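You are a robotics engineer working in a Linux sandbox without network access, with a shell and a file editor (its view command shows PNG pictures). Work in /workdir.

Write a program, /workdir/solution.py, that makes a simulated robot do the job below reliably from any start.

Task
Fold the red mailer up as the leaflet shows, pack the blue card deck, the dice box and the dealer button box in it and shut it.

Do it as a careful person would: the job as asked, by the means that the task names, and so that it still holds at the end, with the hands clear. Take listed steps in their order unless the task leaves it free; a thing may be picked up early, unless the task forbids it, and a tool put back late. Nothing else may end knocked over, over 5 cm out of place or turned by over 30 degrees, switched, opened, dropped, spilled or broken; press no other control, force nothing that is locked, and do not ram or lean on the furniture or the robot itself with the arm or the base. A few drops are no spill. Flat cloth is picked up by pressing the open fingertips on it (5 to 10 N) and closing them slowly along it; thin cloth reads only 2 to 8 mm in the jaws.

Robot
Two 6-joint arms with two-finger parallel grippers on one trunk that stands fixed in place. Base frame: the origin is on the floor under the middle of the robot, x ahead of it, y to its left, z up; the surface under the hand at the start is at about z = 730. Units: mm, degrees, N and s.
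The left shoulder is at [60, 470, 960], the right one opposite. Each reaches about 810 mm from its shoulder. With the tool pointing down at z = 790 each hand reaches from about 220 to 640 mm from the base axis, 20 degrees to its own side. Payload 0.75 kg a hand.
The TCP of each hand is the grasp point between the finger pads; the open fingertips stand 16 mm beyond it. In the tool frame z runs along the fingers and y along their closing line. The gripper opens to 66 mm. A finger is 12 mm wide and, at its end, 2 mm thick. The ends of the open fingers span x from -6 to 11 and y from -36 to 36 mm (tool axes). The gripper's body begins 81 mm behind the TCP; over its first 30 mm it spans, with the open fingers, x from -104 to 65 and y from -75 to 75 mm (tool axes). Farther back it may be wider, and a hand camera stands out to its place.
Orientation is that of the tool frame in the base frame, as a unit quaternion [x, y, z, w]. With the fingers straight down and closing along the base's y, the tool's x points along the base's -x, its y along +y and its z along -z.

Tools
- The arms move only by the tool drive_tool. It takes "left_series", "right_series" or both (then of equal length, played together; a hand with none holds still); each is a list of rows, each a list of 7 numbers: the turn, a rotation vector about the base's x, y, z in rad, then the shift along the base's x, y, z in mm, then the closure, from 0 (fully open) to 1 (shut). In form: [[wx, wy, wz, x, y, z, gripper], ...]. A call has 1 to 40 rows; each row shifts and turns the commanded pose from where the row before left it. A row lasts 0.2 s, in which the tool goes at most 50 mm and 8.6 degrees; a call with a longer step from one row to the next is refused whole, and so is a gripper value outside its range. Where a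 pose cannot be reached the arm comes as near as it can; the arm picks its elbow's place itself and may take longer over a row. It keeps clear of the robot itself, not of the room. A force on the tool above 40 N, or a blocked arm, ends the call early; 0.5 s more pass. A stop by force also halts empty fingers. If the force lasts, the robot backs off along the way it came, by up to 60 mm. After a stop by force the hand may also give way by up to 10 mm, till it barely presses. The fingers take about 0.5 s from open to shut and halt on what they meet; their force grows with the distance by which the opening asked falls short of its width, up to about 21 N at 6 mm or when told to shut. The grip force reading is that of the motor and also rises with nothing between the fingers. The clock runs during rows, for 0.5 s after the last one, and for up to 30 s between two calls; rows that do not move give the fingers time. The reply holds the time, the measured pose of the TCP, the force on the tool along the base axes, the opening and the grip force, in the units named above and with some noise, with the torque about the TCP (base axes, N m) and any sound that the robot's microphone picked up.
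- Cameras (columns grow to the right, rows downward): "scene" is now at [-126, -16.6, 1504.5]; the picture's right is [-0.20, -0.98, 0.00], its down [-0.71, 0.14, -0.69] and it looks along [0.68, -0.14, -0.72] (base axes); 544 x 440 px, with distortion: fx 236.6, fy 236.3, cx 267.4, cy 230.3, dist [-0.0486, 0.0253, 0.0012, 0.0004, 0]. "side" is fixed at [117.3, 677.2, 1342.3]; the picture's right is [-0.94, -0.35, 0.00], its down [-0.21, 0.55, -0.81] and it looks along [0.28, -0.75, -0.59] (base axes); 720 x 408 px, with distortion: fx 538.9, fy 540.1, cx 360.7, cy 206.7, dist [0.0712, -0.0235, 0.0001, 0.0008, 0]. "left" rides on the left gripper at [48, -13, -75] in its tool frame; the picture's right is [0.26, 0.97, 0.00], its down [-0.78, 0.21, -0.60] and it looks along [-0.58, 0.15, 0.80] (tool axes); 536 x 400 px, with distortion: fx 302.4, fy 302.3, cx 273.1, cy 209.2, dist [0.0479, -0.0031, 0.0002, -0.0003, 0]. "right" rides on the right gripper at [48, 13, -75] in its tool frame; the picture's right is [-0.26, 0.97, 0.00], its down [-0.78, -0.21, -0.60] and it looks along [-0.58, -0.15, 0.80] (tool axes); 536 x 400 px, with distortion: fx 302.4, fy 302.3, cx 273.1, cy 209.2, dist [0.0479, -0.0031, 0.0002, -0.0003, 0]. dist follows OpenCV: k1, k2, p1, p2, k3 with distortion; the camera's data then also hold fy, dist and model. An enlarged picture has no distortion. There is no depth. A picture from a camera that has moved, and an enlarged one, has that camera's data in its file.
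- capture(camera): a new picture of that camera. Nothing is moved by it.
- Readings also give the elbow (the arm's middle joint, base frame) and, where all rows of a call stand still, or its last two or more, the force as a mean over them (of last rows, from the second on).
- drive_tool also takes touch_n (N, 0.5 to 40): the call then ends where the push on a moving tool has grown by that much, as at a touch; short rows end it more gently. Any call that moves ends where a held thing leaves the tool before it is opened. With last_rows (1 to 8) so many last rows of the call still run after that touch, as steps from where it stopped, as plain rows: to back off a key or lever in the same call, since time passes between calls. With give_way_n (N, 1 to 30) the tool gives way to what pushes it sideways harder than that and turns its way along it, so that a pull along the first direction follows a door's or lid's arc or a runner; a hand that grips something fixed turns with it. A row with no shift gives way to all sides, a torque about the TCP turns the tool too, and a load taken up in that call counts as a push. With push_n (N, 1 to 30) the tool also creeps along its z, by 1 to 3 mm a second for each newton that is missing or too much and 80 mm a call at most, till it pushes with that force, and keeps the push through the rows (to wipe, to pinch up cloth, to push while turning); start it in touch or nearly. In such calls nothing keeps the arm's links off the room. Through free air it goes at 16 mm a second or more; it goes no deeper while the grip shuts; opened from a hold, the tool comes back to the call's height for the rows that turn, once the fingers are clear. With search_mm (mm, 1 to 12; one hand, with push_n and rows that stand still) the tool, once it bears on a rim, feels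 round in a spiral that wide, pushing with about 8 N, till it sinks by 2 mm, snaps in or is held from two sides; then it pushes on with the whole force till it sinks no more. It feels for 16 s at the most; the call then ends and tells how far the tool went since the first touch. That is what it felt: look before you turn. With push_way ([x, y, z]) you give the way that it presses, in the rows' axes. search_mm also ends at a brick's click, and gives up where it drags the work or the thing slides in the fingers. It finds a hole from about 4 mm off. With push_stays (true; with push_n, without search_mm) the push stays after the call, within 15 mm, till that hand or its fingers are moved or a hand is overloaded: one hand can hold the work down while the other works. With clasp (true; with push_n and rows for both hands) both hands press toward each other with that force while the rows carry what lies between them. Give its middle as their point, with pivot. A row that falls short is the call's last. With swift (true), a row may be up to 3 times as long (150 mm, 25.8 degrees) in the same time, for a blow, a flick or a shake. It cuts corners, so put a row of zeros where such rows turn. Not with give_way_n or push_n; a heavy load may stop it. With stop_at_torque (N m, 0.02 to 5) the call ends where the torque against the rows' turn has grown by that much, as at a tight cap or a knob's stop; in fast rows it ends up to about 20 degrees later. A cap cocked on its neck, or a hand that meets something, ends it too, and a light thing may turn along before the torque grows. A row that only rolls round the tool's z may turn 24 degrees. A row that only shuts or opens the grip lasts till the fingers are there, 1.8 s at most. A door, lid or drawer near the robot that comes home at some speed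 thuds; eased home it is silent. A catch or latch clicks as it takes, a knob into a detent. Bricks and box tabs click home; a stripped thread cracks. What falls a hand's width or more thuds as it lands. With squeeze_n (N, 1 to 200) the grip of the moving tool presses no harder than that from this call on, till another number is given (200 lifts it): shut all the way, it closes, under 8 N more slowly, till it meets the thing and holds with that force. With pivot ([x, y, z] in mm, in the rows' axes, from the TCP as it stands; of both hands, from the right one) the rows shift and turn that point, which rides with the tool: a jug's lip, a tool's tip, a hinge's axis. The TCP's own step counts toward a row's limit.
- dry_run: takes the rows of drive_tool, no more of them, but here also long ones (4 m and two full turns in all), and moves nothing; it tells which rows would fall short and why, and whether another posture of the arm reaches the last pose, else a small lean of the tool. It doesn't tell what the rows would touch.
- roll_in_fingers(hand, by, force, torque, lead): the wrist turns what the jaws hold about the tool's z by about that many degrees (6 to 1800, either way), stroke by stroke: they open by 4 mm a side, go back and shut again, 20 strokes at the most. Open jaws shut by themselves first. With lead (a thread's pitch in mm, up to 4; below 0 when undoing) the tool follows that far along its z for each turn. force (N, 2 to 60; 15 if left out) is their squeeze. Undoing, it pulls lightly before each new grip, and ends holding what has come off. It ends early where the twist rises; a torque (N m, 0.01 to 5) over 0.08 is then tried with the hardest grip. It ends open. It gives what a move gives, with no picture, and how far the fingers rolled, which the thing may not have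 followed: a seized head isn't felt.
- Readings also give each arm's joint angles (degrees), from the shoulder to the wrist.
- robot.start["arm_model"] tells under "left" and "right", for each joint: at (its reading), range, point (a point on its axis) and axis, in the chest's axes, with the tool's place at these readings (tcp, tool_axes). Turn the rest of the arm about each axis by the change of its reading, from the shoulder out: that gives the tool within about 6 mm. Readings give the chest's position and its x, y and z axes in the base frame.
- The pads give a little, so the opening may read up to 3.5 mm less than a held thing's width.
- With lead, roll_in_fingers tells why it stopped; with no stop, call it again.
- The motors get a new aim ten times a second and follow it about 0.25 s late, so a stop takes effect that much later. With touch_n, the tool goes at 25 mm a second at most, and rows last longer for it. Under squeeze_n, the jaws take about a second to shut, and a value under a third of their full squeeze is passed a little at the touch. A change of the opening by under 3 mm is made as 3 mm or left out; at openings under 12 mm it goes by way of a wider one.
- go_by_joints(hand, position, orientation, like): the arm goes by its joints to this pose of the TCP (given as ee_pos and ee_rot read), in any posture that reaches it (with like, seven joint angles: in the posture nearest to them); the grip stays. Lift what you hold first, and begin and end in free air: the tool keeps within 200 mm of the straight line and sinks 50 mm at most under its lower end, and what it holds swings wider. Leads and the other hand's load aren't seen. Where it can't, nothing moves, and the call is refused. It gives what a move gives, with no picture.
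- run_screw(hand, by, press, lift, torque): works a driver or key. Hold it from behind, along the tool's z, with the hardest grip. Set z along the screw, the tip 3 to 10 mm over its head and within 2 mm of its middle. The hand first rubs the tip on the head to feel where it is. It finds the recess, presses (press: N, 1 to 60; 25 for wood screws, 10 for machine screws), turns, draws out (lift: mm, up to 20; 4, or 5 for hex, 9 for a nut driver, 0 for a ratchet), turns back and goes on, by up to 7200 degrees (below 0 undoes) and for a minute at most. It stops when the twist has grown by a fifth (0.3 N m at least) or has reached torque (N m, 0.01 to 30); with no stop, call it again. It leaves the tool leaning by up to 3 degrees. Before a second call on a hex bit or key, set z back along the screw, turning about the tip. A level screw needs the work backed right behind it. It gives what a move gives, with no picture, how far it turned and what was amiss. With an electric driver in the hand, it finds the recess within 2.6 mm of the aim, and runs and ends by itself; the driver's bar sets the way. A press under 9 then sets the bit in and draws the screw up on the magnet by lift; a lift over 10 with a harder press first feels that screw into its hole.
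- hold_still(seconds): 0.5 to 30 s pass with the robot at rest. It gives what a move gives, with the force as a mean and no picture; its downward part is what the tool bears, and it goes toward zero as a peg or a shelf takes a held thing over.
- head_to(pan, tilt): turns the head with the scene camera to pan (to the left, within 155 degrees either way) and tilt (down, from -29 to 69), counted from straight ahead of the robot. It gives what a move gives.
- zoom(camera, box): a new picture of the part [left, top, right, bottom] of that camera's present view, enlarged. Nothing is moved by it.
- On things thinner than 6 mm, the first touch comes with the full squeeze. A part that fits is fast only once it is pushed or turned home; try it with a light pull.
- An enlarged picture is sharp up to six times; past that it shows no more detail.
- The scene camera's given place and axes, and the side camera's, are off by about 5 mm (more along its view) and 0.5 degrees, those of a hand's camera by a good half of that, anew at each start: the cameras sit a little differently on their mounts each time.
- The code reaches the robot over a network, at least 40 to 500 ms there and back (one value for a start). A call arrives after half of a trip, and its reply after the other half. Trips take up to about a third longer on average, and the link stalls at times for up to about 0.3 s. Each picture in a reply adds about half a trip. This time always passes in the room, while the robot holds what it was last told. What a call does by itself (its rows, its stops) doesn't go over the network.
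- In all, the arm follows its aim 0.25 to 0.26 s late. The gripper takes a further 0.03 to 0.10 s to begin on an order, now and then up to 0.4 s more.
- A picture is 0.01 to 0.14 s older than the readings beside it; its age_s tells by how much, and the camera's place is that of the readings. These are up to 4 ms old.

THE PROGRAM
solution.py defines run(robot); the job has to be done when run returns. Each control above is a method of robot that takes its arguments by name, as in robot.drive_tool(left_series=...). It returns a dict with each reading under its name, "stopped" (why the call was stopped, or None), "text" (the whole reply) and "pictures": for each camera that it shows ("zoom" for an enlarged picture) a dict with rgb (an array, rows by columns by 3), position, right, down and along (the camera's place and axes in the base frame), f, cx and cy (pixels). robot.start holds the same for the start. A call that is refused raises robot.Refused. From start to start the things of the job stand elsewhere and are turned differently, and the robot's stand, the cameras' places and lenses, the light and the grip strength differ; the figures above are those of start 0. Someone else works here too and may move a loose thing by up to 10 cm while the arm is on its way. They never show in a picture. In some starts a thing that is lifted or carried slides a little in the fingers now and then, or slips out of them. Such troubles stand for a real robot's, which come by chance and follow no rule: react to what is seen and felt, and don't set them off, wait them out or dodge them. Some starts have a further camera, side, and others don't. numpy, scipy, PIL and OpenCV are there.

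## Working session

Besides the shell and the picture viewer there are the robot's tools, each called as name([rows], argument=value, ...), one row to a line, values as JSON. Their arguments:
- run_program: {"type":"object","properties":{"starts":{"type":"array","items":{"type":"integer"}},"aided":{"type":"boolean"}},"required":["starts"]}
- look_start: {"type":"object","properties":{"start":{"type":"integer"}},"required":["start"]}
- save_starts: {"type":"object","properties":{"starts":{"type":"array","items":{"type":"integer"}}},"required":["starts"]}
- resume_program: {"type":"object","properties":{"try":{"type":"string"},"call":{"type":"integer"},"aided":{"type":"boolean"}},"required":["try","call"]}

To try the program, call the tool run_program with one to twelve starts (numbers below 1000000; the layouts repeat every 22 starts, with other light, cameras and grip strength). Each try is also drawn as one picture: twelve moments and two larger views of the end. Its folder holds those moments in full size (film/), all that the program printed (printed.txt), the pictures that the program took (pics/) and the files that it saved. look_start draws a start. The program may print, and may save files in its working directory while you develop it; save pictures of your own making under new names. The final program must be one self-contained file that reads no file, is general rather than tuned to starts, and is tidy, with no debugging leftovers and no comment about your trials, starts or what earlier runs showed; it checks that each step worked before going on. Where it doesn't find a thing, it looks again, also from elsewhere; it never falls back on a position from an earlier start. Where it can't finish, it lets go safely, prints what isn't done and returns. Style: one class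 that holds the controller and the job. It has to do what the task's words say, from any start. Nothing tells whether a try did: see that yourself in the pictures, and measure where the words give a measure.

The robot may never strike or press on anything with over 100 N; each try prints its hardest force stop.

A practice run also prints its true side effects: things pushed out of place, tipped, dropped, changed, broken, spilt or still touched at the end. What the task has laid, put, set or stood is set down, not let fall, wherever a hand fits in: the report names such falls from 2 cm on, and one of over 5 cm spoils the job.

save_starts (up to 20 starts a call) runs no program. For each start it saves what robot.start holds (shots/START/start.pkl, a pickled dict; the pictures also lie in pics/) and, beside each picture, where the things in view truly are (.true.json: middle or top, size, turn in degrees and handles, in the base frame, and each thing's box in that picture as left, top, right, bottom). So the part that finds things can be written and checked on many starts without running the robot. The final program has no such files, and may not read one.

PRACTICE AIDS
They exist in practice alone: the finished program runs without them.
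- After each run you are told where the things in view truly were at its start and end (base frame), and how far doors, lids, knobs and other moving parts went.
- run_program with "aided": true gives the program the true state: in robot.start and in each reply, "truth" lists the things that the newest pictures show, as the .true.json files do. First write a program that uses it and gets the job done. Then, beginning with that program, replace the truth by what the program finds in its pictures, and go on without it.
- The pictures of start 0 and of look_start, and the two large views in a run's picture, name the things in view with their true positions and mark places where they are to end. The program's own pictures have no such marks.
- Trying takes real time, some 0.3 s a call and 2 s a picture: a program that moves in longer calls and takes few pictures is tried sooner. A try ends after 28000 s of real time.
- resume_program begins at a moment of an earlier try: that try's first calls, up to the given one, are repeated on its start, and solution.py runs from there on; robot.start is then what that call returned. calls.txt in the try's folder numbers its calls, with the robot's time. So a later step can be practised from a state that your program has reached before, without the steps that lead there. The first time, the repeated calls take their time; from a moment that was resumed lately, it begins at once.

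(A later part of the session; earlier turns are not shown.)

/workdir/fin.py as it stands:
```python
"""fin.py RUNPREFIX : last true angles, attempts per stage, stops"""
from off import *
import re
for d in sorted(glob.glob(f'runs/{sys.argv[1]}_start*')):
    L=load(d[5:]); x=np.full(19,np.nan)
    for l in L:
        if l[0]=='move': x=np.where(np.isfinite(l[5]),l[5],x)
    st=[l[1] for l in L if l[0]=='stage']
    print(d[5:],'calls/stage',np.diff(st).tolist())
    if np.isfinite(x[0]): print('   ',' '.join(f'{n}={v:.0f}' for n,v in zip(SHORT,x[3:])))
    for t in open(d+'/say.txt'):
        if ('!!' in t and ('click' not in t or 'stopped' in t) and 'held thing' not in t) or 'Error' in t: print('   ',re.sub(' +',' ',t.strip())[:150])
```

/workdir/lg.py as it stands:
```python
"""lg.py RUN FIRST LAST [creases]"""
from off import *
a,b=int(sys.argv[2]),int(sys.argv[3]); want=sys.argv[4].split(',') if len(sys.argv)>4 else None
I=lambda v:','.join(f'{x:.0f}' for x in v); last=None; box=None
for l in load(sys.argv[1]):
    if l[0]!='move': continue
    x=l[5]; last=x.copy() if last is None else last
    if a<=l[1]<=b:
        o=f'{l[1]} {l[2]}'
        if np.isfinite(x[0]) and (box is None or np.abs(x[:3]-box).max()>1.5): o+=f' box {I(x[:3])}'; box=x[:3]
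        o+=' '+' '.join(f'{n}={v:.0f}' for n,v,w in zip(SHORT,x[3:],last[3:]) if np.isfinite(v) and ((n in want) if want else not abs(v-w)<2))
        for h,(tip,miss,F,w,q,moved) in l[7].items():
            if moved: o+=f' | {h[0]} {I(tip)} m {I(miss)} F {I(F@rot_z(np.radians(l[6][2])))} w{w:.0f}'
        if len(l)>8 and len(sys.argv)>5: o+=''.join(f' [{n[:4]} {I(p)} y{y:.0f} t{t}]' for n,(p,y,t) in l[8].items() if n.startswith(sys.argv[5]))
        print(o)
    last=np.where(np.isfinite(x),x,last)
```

```bash
cd /workdir; python fin.py 070
```

```text
070_start45 calls/stage [38, 17, 17, 15, 25, 33, 34, 11, 34, 50, 44, 36, 25, 28, 34, 41]
    F=89 B=91 LID=91 TK=88 LFE=90 LBE=90 LW=94 LO=90 LT=93 LI=86 RFE=90 RBE=90 RW=100 RO=90 RT=92 RI=87
070_start46 calls/stage [38, 17, 17, 1, 17, 33, 35, 10, 35, 51, 41, 27, 27, 28, 33, 42]
    F=89 B=91 LID=91 TK=88 LFE=90 LBE=90 LW=91 LO=90 LT=93 LI=86 RFE=90 RBE=90 RW=100 RO=90 RT=93 RI=87
070_start49 calls/stage [38, 20, 14, 14, 17, 34, 33, 11, 34, 49, 42, 37, 29, 30, 33, 43]
    F=89 B=91 LID=91 TK=88 LFE=90 LBE=90 LW=92 LO=90 LT=94 LI=86 RFE=90 RBE=90 RW=99 RO=90 RT=92 RI=87
070_start50 calls/stage [38, 16, 1, 15, 10, 32, 37, 10, 35, 53, 47, 26, 26, 31, 33, 44]
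    F=89 B=91 LID=91 TK=88 LFE=90 LBE=90 LW=91 LO=90 LT=93 LI=86 RFE=90 RBE=90 RW=100 RO=90 RT=90 RI=89
070_start51 calls/stage [38, 16, 17, 16, 25, 31, 36, 10, 33, 52, 43, 23, 27, 28, 34, 40]
    F=89 B=91 LID=91 TK=88 LFE=90 LBE=90 LW=92 LO=90 LT=94 LI=86 RFE=90 RBE=90 RW=100 RO=90 RT=92 RI=88
070_start53 calls/stage [38, 16, 18, 14, 25, 32, 33, 10, 33, 49, 41, 24, 28, 26, 33, 41]
    F=89 B=91 LID=91 TK=88 LFE=90 LBE=90 LW=94 LO=90 LT=94 LI=86 RFE=90 RBE=90 RW=99 RO=90 RT=92 RI=87
070_start55 calls/stage [38, 16, 14, 1, 25, 30, 36, 10, 35, 49, 40, 30, 42, 26, 34, 42]
    F=89 B=91 LID=91 TK=88 LFE=90 LBE=90 LW=92 LO=90 LT=93 LI=86 RFE=90 RBE=90 RW=99 RO=90 RT=90 RI=90
070_start58 calls/stage [38, 21, 24, 19, 26, 33, 35, 11, 35, 49, 38, 28, 30, 31, 35, 45]
    F=89 B=91 LID=91 TK=88 LFE=90 LBE=90 LW=92 LO=90 LT=93 LI=86 RFE=90 RBE=90 RW=100 RO=90 RT=92 RI=87
070_start59 calls/stage [38, 19, 14, 1, 25, 31, 36, 10, 34]
    F=88 B=72 LID=-10 TK=14 LFE=86 LBE=82 LW=1 LO=0 LT=-0 LI=-0 RFE=85 RBE=87 RW=-1 RO=48 RT=35 RI=74
    raise RuntimeError('no attempt worked')
    RuntimeError: no attempt worked
070_start60 calls/stage [38, 19, 14, 1, 17, 41, 32, 10, 34, 53, 38, 27, 43, 29, 35, 41]
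    F=89 B=91 LID=91 TK=88 LFE=90 LBE=90 LW=92 LO=90 LT=93 LI=86 RFE=90 RBE=90 RW=99 RO=90 RT=92 RI=87
070_start61 calls/stage [38, 18, 16, 16, 17, 46, 33, 10, 35, 54, 41, 37, 27, 29, 25, 40]
    F=89 B=91 LID=91 TK=89 LFE=90 LBE=90 LW=94 LO=90 LT=93 LI=86 RFE=90 RBE=90 RW=99 RO=90 RT=85 RI=94
    !! 115 lift_edge 1038 ['stopped in row 18 (left hand): the force on the tool passed its limit at 40 N (the readings are from after the stop); the comm
070_start63 calls/stage [38, 18, 14, 14, 33, 31, 34, 10, 34, 50, 38, 25, 27, 25, 33, 40]
    F=89 B=91 LID=91 TK=88 LFE=90 LBE=90 LW=92 LO=90 LT=93 LI=86 RFE=90 RBE=90 RW=100 RO=90 RT=84 RI=96
```

```bash
cd /workdir; sed -n '/== 9/,$p' runs/070_start59/say.txt | cut -c1-210 | head -40; python lg.py 070_start59 205 290 F,B,LID,RO,RT,RI,RFE,RBE | cut -c1-170
```

```text
== 9 the right wall call 208 real 527
 209 t549 look roll_side [0.97] [359.2   3.9   0.1] err [ 1.2 -1.1  0.1] F=75 B=56 LID=-8 TK=12 LFE=87 LBE=84 RFE=87 RBE=85
 211 t556 look hover [0.96] [359.    3.6   0.1] err [ 1.  -1.4  0.1] F=75 B=55 LID=-9(+4) TK=13(-3) LFE=87 LBE=82 RFE=88 RBE=86
 224 t602 look crease_flap [0.97] [360.4   2.6   0.2] err [ 1.4 -1.4  0.2] F=88 B=55 LID=-8(+5) TK=13 LFE=87 LBE=82 RFE=87 RBE=86(+3) RT=4 RI=12
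 233 t626 look roll_side [0.97] [360.5   3.    0.2] err [ 1.5 -1.   0.2] F=88 B=56 LID=-8(+5) TK=13 LFE=88 LBE=85 RFE=87 RBE=85 RO=35 RT=5(+4) RI=18
 238 t641 look roll_side [0.95] [360.1   2.6   1. ] err [ 2.1 -1.4  0. ] F=88 B=91 LID=-7 TK=16 LFE=87 LBE=83 RFE=87 RBE=88 RO=35 RT=2 RI=21(+3)
 266 t724 look roll_side [0.68] [356.7   4.8   4.4] err [ 1.7 -1.2  0.4] F=88 B=84 TK=18 LFE=88 LBE=81 RFE=83 RBE=90 RO=44(-4) RT=85(+51) RI=21(-53)
 267 t724 look roll_side [0.91] [356.6   4.4   4.4] err [ 1.6 -1.6  0.4] F=88 B=72 LID=-12 TK=17 LFE=87 LBE=83 RFE=83 RBE=86 RO=44(-4) RT=83(+48) RI=23(-51)
 272 t740 look roll_side [0.93] [355.    5.7   4.9] err [ 2.  -1.3 -0.1] F=88 B=91 LID=-7 TK=15 LFE=86 LBE=83 RFE=84 RBE=86 RO=44 RT=82 RI=27
 300 t826 look roll_side [0.92] [353.5   8.    9.3] err [ 1.5 -2.   0.3] F=87 B=72 LID=-12 TK=17 LFE=86 LBE=83 RFE=84 RBE=84 RO=44(-4) RT=84(+50) RI=21(-52)
 302 t830 look hover [0.9] [353.4   8.2   9.3] err [ 1.4 -1.8  0.3] F=87 B=71 LID=-11 TK=17 LFE=87 LBE=83 RFE=84 RBE=84 RO=44(-4) RT=85(+51) RI=23(-50)
 311 t847 look roll_side [0.92] [359.1   2.4   0.6] err [ 2.1 -1.6  0.6] F=88 B=67 LID=-10 TK=13 LFE=87 LBE=83 RFE=84 RBE=84 RO=46(-3) RT=82(+48) RI=23(-51)
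 312 t847 look roll_side [0.91] [358.7   2.5   0.6] err [ 1.7 -1.5  0.6] F=89 B=66 LID=-10 TK=12 LFE=87 LBE=83 RFE=82(-4) RBE=83 RO=45(-3) RT=80(+46) RI=26(-47)
 317 t863 look roll_side [0.93] [358.7   2.6   1.4] err [ 1.7 -1.4  0.4] F=88 B=90 LID=-7 TK=15 LFE=86 LBE=83 RFE=85 RBE=83 RO=46 RT=78 RI=30
 344 t948 look roll_side [0.91] [356.8   4.5   5.3] err [ 1.8 -1.5  0.3] F=88 B=72 LID=-12 TK=16 LFE=86 LBE=83 RFE=86 RBE=86 RO=45(-3) RT=85(+51) RI=21(-53)
 345 t948 look roll_side [0.91] [356.6   4.7   5.2] err [ 1.6 -1.3  0.2] F=88 B=72 LID=-12 TK=16 LFE=87 LBE=83 RFE=85 RBE=83 RO=45(-4) RT=82(+48) RI=24(-50)
 350 t965 look roll_side [0.93] [356.9   4.6   5.9] err [ 1.9 -1.4 -0.1] F=88 B=91 LID=-7 TK=14 LFE=86 LBE=83 RFE=84 RBE=83 RO=45 RT=80 RI=28
 377 t1050 look roll_side [0.89] [355.2   8.   10.1] err [ 1.2 -1.   0.1] F=88 B=72 LID=-12 TK=16 LFE=87 LBE=83 RFE=84 RBE=87 RO=43(-5) RT=86(+51) RI=21(-53)
 379 t1055 look hover [0.92] [355.1   8.2  10.1] err [ 1.1 -0.8  0.1] F=88 B=71 LID=-11 TK=16 LFE=87 LBE=83 RFE=84 RBE=87(+4) RO=42(-5) RT=83(+48) RI=20(-54)
 387 t1070 look roll_side [0.93] [357.6   1.3   0.6] err [ 1.6 -1.7  0.6] F=88 B=67 LID=-11 TK=13 LFE=86 LBE=83 RFE=85 RBE=84 RO=44(-3) RT=83(+49) RI=24(-50)
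 388 t1070 look roll_side [0.93] [357.4   1.3   0.6] err [ 1.4 -1.7  0.6] F=88 B=67 LID=-11 TK=13 LFE=87 LBE=83 RFE=84 RBE=84 RO=44(-3) RT=81(+47) RI=26(-48)
 393 t1086 look roll_side [0.91] [358.2   1.4   1.5] err [ 2.2 -1.6  0.5] F=88 B=91 LID=-7 TK=14 LFE=86 LBE=83 LW=1 RFE=85 RBE=84 RO=44 RT=79 RI=29
 423 t1174 look roll_side [0.67, 0.92] [356.    2.7   5.4] err [ 2.  -1.3  0.4] F=88 B=72 LID=-12 TK=16 LFE=86 LBE=83 RFE=86 RBE=84 RO=45(-4) RT=85(+50) RI=22(-52)
 424 t1174 look roll_side [0.91] [355.8   2.8   5.3] err [ 1.8 -1.2  0.3] F=88 B=71 LID=-11 TK=16 LFE=86 LBE=83 LW=1 RFE=83 RBE=82 RO=45(-3) RT=82(+48) RI=24(-50)
 429 t1192 look roll_side [0.91] [355.4   2.1   5.9] err [ 1.4 -1.9 -0.1] F=88 B=90 LID=-7 TK=14 LFE=86 LBE=82 LW=1 RFE=85 RBE=82 RO=45 RT=80 RI=27
 456 t1276 look roll_side [0.92] [353.4   4.6   9.9] err [ 1.4 -1.4 -0.1] F=88 B=72 LID=-12 TK=16 LFE=86 LBE=83 LW=1 RFE=84 RBE=85 RO=44(-4) RT=84(+49) RI=22(-52)
 458 t1281 look hover [0.9] [353.6   4.9   9.9] err [ 1.6 -1.1 -0.1] F=88 B=72 LID=-12 TK=18 LFE=86 LBE=83 LW=1 RFE=84 RBE=85 RO=44(-5) RT=84(+50) RI=23(-51)
 465 t1295 look roll_side [0.93] [358.8   2.1   0.6] err [ 1.8 -1.9  0.6] F=88 B=67 LID=-10 TK=12 LFE=86 LBE=83 LW=1 RFE=86 RBE=84 RO=46(-3) RT=80(+45) RI=26(-48)
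 466 t1295 look roll_side [0.92] [358.6   2.3   0.5] err [ 1.6 -1.7  0.5] F=88 B=66 LID=-10 TK=12 LFE=86 LBE=83 LW=1 RFE=84 RBE=84 RO=45(-3) RT=78(+43) RI=28(-45)
 471 t1311 look roll_side [0.93] [355.7   4.    1.1] err [ 1.7 -2.   0.1] F=88 B=90 LID=-7 TK=14 LFE=86 LBE=82 LW=1 RFE=85 RBE=84 RO=46 RT=77 RI=32
FAILED Traceback (most recent call last):
  File "solution.py", line 1753, in work
    s.persist(step)
    ~~~~~~~~~^^^^^^
  File "solution.py", line 1745, in persist
    return super().persist(later)
           ~~~~~~~~~~~~~~~^^^^^^^
  File "solution.py", line 1648, in persist
    raise RuntimeError('no attempt worked')
RuntimeError: no attempt worked
205 release box 357,5,0 F=75 B=57 LID=-13 RFE=87 RBE=83 | r 27,-66,160 m 2,-2,-2 F 6,9,-2 w0
206 release F=75 B=57 LID=-13 RFE=87 RBE=83 | l -1,32,114 m -0,-2,-1 F 0,0,-6 w0
207 retire RFE=87 RBE=83 RO=0 RT=0 RI=-0 | l -56,396,185 m 3,0,1 F 6,-4,-1 w0 | r -57,-407,183 m 2,-2,-1 F 6,3,-0 w0
210 hold_floor F=75 B=57 LID=-13 RFE=87 RBE=83 | l 1,35,117 m 1,2,2 F -6,8,1 w0
212 hold_floor F=75 B=57 LID=-13 RFE=87 RBE=83 RO=0 | l 2,31,17 m 2,-3,2 F 1,-1,4 w0
213 hold_floor F=75 B=57 LID=-13 RFE=87 RBE=83 | l -0,32,15 m -0,-2,0 F 2,-5,0 w0
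214 hold_floor F=75 B=57 LID=-13 RFE=87 RBE=83 | l 1,35,2 m 1,1,-1 F -1,2,27 w0
215 nudge_front F=75 B=57 LID=-13 RFE=87 RBE=83 RO=0 RT=0 | r -88,-53,44 m 2,-3,-1 F -4,-8,2 w0
216 nudge_front F=92 B=57 LID=-13 RFE=87 RBE=83 RO=0 RT=0 | r -68,-50,44 m -6,0,-1 F -10,-11,6 w0
217 nudge_front F=88 B=57 LID=-13 RFE=87 RBE=83 RO=0 | r -83,-53,112 m 2,-3,-3 F 1,-1,-5 w0
218 lift_edge F=88 B=57 RFE=87 RBE=83 RO=0 RT=0 RI=-0 | r 1,-217,39 m 1,-3,-1 F 0,1,3 w66
219 lift_edge F=88 B=57 RFE=87 RBE=83 RO=0 RT=0 RI=-0 | r -1,-214,13 m -1,0,0 F -4,-4,3 w66
220 lift_edge F=88 B=57 RFE=87 RBE=83 RO=0 RT=0 RI=-0 | r 0,-207,0 m 0,-0,-4 F -2,-14,10 w66
221 lift_edge box 359,4,0 F=88 B=57 RFE=87 RBE=83 RO=-0 RT=9 RI=40 | r 1,-188,35 m 1,-1,-5 F -8,-19,11 w66
222 lift_edge F=88 B=57 RFE=87 RBE=83 RO=0 RT=-0 RI=16 | r 2,-223,84 m 2,1,-2 F 7,6,-4 w66
223 retire F=88 B=57 LID=-13 RFE=87 RBE=83 | r -58,-401,183 m 2,3,-1 F 7,3,0 w66
225 raise_side F=88 B=57 RFE=87 RBE=83 RO=0 RT=-0 RI=16 | r -11,-234,65 m -0,2,-1 F 2,2,4 w66
226 raise_side F=88 B=57 RFE=87 RBE=83 RO=0 RT=-0 RI=16 | r -11,-229,36 m -0,2,-0 F -4,-0,5 w66
227 raise_side F=88 B=57 RFE=87 RBE=83 RO=0 RT=-0 RI=16 | r -10,-232,35 m 1,-0,-1 F 3,1,-1 w66
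228 raise_side F=88 B=57 RFE=87 RBE=83 RO=0 RT=1 RI=18 | r -9,-200,36 m 2,-2,0 F -5,-4,4 w66
229 raise_side F=88 B=57 RFE=87 RBE=83 RO=44 RT=2 RI=19 | r -10,-157,121 m 1,-1,-1 F 1,2,2 w66
230 raise_side F=88 B=57 LID=-13 RFE=87 RBE=83 RT=1 RI=18 | r -11,-245,108 m 0,-0,-1 F 1,1,3 w66
231 release F=88 B=58 LID=-13 RFE=87 RO=38 RT=1 RI=18 | l -2,37,110 m -1,2,-4 F 0,-2,-4 w0
232 retire F=88 B=58 LID=-13 RFE=87 RBE=83 RO=38 RT=1 RI=18 | l -57,399,181 m 1,2,-3 F 6,-3,-1 w0
234 hold_lid LID=-13 RFE=87 RBE=83 RO=38 RT=1 RI=18 | l 135,175,98 m 1,0,-0 F -7,2,5 w66
235 hold_lid B=58 LID=-13 RO=38 RT=1 RI=18 | l 134,73,99 m -0,1,1 F -8,4,6 w66
236 hold_lid B=58 LID=-10 RFE=87 RO=37 RT=1 RI=18 | l 136,72,99 m 1,0,1 F -6,4,6 w2
237 hold_lid B=92 LID=-9 RO=36 RT=1 RI=18 | l 62,73,124 m 3,1,0 F 1,1,15 w2
239 bend_knee B=92 LID=-9 RO=36 RT=1 RI=18 | r -10,-261,41 m 1,-1,-1 F -4,1,5 w43
240 bend_knee B=92 LID=-9 RFE=89 RBE=89 RO=86 RT=7 RI=27 | r -10,-106,69 m 0,-3,-1 F -5,-6,5 w66
241 bend_knee F=88 B=92 LID=-8 RFE=90 RBE=90 RO=90 RT=20 RI=94 | r -9,-76,51 m 2,1,3 F -4,-6,4 w48
242 bend_knee box 357,5,0 F=88 LID=-8 RFE=89 RBE=90 RO=89 RT=13 RI=75 | r -10,-87,69 m 1,1,1 F 6,6,-3 w30
243 bend_knee F=88 B=91 LID=-8 RFE=90 RBE=90 RO=90 RT=18 RI=125 | r -10,-86,50 m 1,2,3 F -4,-8,5 w24
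244 double_side F=88 B=91 LID=-8 RFE=90 RBE=90 RO=90 RT=15 RI=133 | r -9,-80,14 m 2,1,3 F -2,-7,4 w39
245 double_side box 356,3,1 F=88 B=91 LID=-8 RFE=90 RBE=90 RO=90 RT=57 RI=123 | r -11,-96,10 m 0,-2,-0 F 4,10,-7 w8
246 latch_side F=88 B=91 LID=-8 RFE=90 RBE=90 RO=90 RT=44 RI=124 | r -11,-95,36 m 0,-0,-0 F 3,7,-5 w20
247 latch_side F=88 B=91 LID=-8 RFE=90 RBE=90 RO=90 RT=51 RI=125 | r -10,-95,37 m 1,-1,1 F -6,-8,1 w10
248 latch_side F=88 B=91 LID=-8 RFE=90 RBE=90 RO=90 RT=60 RI=119 | r -9,-97,18 m 2,-3,-4 F 1,0,18 w9
249 latch_side F=88 B=91 LID=-8 RFE=90 RBE=90 RO=90 RT=47 RI=124 | r -11,-97,35 m -0,-2,-1 F 0,1,-7 w20
250 latch_side F=88 B=91 LID=-8 RFE=90 RBE=90 RO=90 RT=56 RI=123 | r -11,-96,36 m -0,-2,0 F -4,-5,2 w9
251 latch_side F=88 B=91 LID=-8 RFE=90 RBE=90 RO=90 RT=61 RI=119 | r -11,-97,17 m 0,-3,-5 F 0,-2,19 w9
252 latch_side F=88 B=91 LID=-8 RFE=90 RBE=90 RO=90 RT=47 RI=121 | r -12,-95,35 m -1,-0,-1 F -0,1,-6 w20
253 latch_side F=88 B=91 LID=-8 RFE=90 RBE=90 RO=90 RT=55 RI=123 | r -11,-96,37 m -0,-2,1 F -7,-10,1 w9
254 latch_side box 358,3,2 F=88 B=91 LID=-8 RFE=90 RBE=90 RO=90 RT=61 RI=119 | r -9,-97,21 m 2,-2,-1 F -2,-3,29 w8
255 latch_side F=88 B=91 LID=-8 RFE=90 RBE=90 RO=90 RT=51 RI=117 | r -8,-95,25 m 3,-0,0 F 4,8,-7 w24
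256 latch_side B=91 LID=-8 RFE=87 RBE=88 RO=52 RT=34 RI=74 | r -9,-94,89 m 2,0,1 F 1,4,-4 w23
257 latch_side B=91 LID=-8 RFE=87 RBE=88 RO=52 RT=34 RI=74 | r -10,-94,88 m 1,-1,0 F -5,-8,1 w0
258 latch_side F=88 LID=-8 RFE=87 RBE=88 RO=52 RT=34 RI=74 | r -11,-92,88 m 0,1,-0 F -3,-7,1 w0
259 latch_side F=88 LID=-8 RFE=87 RBE=88 RO=49 RT=36 RI=84 | r -12,-94,70 m -1,-1,-2 F -0,0,22 w0
260 latch_side F=88 LID=-8 RFE=86 RBE=88 RO=49 RT=36 RI=84 | r -11,-94,70 m -0,-1,-2 F -0,-0,26 w0
261 latch_side F=88 LID=-8 RFE=85 RBE=88 RO=48 RT=37 RI=84 | r -12,-93,70 m -1,-1,-2 F -3,-6,26 w0
262 release B=91 LID=-8 RFE=85 RBE=88 RO=48 RT=34 RI=74 | r -13,-93,95 m -2,-0,-0 F -1,1,-6 w0
263 retire F=88 B=91 LID=-8 | r -67,-402,184 m -0,-1,-0 F 6,2,-0 w0
264 release box 355,6,4 F=88 B=72 LID=-10 RT=34 | l 69,200,121 m 0,1,-3 F 6,-2,-8 w46
265 retire RFE=85 RO=48 RT=34 RI=74 | l -53,399,181 m 0,1,-3 F 7,-2,0 w46
268 hold_lid F=88 B=72 LID=-10 | l 108,177,112 m -0,2,-1 F -4,2,4 w66
269 hold_lid F=88 B=72 LID=-10 | l 107,70,113 m -1,-2,-0 F -6,4,5 w66
270 hold_lid F=88 B=71 LID=-11 | l 109,70,113 m 1,-2,-0 F -6,3,6 w2
271 hold_lid box 353,7,5 F=88 B=92 LID=-8 | l 62,73,123 m 3,1,-1 F 3,-0,12 w2
273 bend_knee B=92 LID=-8 RO=48 RT=34 RI=74 | r -9,-260,41 m 2,-0,0 F -4,-1,6 w43
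274 bend_knee B=92 LID=-8 RFE=86 RBE=89 RO=64 RT=34 RI=74 | r -9,-104,70 m 2,-1,0 F -5,-4,4 w66
275 bend_knee F=86 B=92 LID=-8 RFE=89 RBE=90 RO=88 RT=35 RI=82 | r -9,-78,49 m 2,-1,1 F -4,-7,4 w49
276 bend_knee F=86 B=92 LID=-8 RFE=89 RBE=89 RO=87 RT=34 RI=74 | r -9,-89,66 m 1,-1,-1 F 7,7,-6 w30
277 bend_knee F=86 B=91 LID=-7 RFE=90 RBE=90 RO=90 RT=44 RI=102 | r -11,-86,48 m -0,2,2 F -4,-9,4 w25
278 double_side F=86 B=91 LID=-7 RFE=89 RBE=90 RO=88 RT=44 RI=107 | r -9,-80,13 m 2,1,3 F -3,-6,4 w40
279 double_side box 353,9,4 F=87 B=91 LID=-7 RFE=90 RBE=90 RO=90 RT=57 RI=122 | r -10,-93,10 m 1,1,-1 F 7,9,-2 w8
280 latch_side F=87 B=91 LID=-7 RFE=90 RBE=90 RO=90 RT=49 RI=124 | r -12,-95,36 m -1,0,-0 F 2,2,-7 w20
281 latch_side box 354,7,5 F=87 B=91 LID=-7 RFE=90 RBE=90 RO=90 RT=55 RI=123 | r -12,-95,37 m -1,-1,1 F -3,-4,-1 w9
282 latch_side F=87 B=91 LID=-7 RFE=90 RBE=90 RO=90 RT=60 RI=119 | r -10,-95,19 m 1,-1,-3 F 2,2,18 w9
283 latch_side F=87 B=91 LID=-7 RFE=90 RBE=90 RO=90 RT=49 RI=122 | r -12,-95,34 m -1,-0,-2 F -1,2,-7 w20
284 latch_side F=87 B=91 LID=-7 RFE=90 RBE=90 RO=90 RT=56 RI=123 | r -11,-96,35 m -0,-2,-1 F -4,-3,0 w9
285 latch_side F=87 B=91 LID=-7 RFE=90 RBE=90 RO=90 RT=60 RI=119 | r -11,-96,18 m 0,-2,-4 F 2,1,19 w9
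286 latch_side F=87 B=91 LID=-7 RFE=90 RBE=90 RO=90 RT=49 RI=122 | r -12,-96,36 m -1,-1,-0 F 1,4,-7 w20
287 latch_side F=87 B=91 LID=-7 RFE=90 RBE=90 RO=90 RT=56 RI=123 | r -12,-96,37 m -1,-2,1 F -7,-9,-1 w9
288 latch_side F=87 B=91 LID=-7 RFE=90 RBE=90 RO=90 RT=61 RI=119 | r -12,-97,17 m -1,-3,-5 F 1,1,21 w9
289 latch_side F=87 B=91 LID=-7 RFE=90 RBE=90 RO=90 RT=50 RI=118 | r -10,-95,25 m 1,0,1 F 5,9,-6 w24
290 latch_side B=92 LID=-8 RFE=87 RBE=88 RO=52 RT=34 RI=74 | r -11,-96,87 m 0,-2,-1 F -0,1,-5 w23
```

```bash
cd /workdir && wc -l src/*.py
```

```text
  454 src/a_head.py
  169 src/b_motion.py
  214 src/c_see.py
  169 src/d_job.py
   93 src/dev_tail.py
  208 src/e_fold.py
  400 src/f_walls.py
   49 src/z_end.py
 1756 total
```

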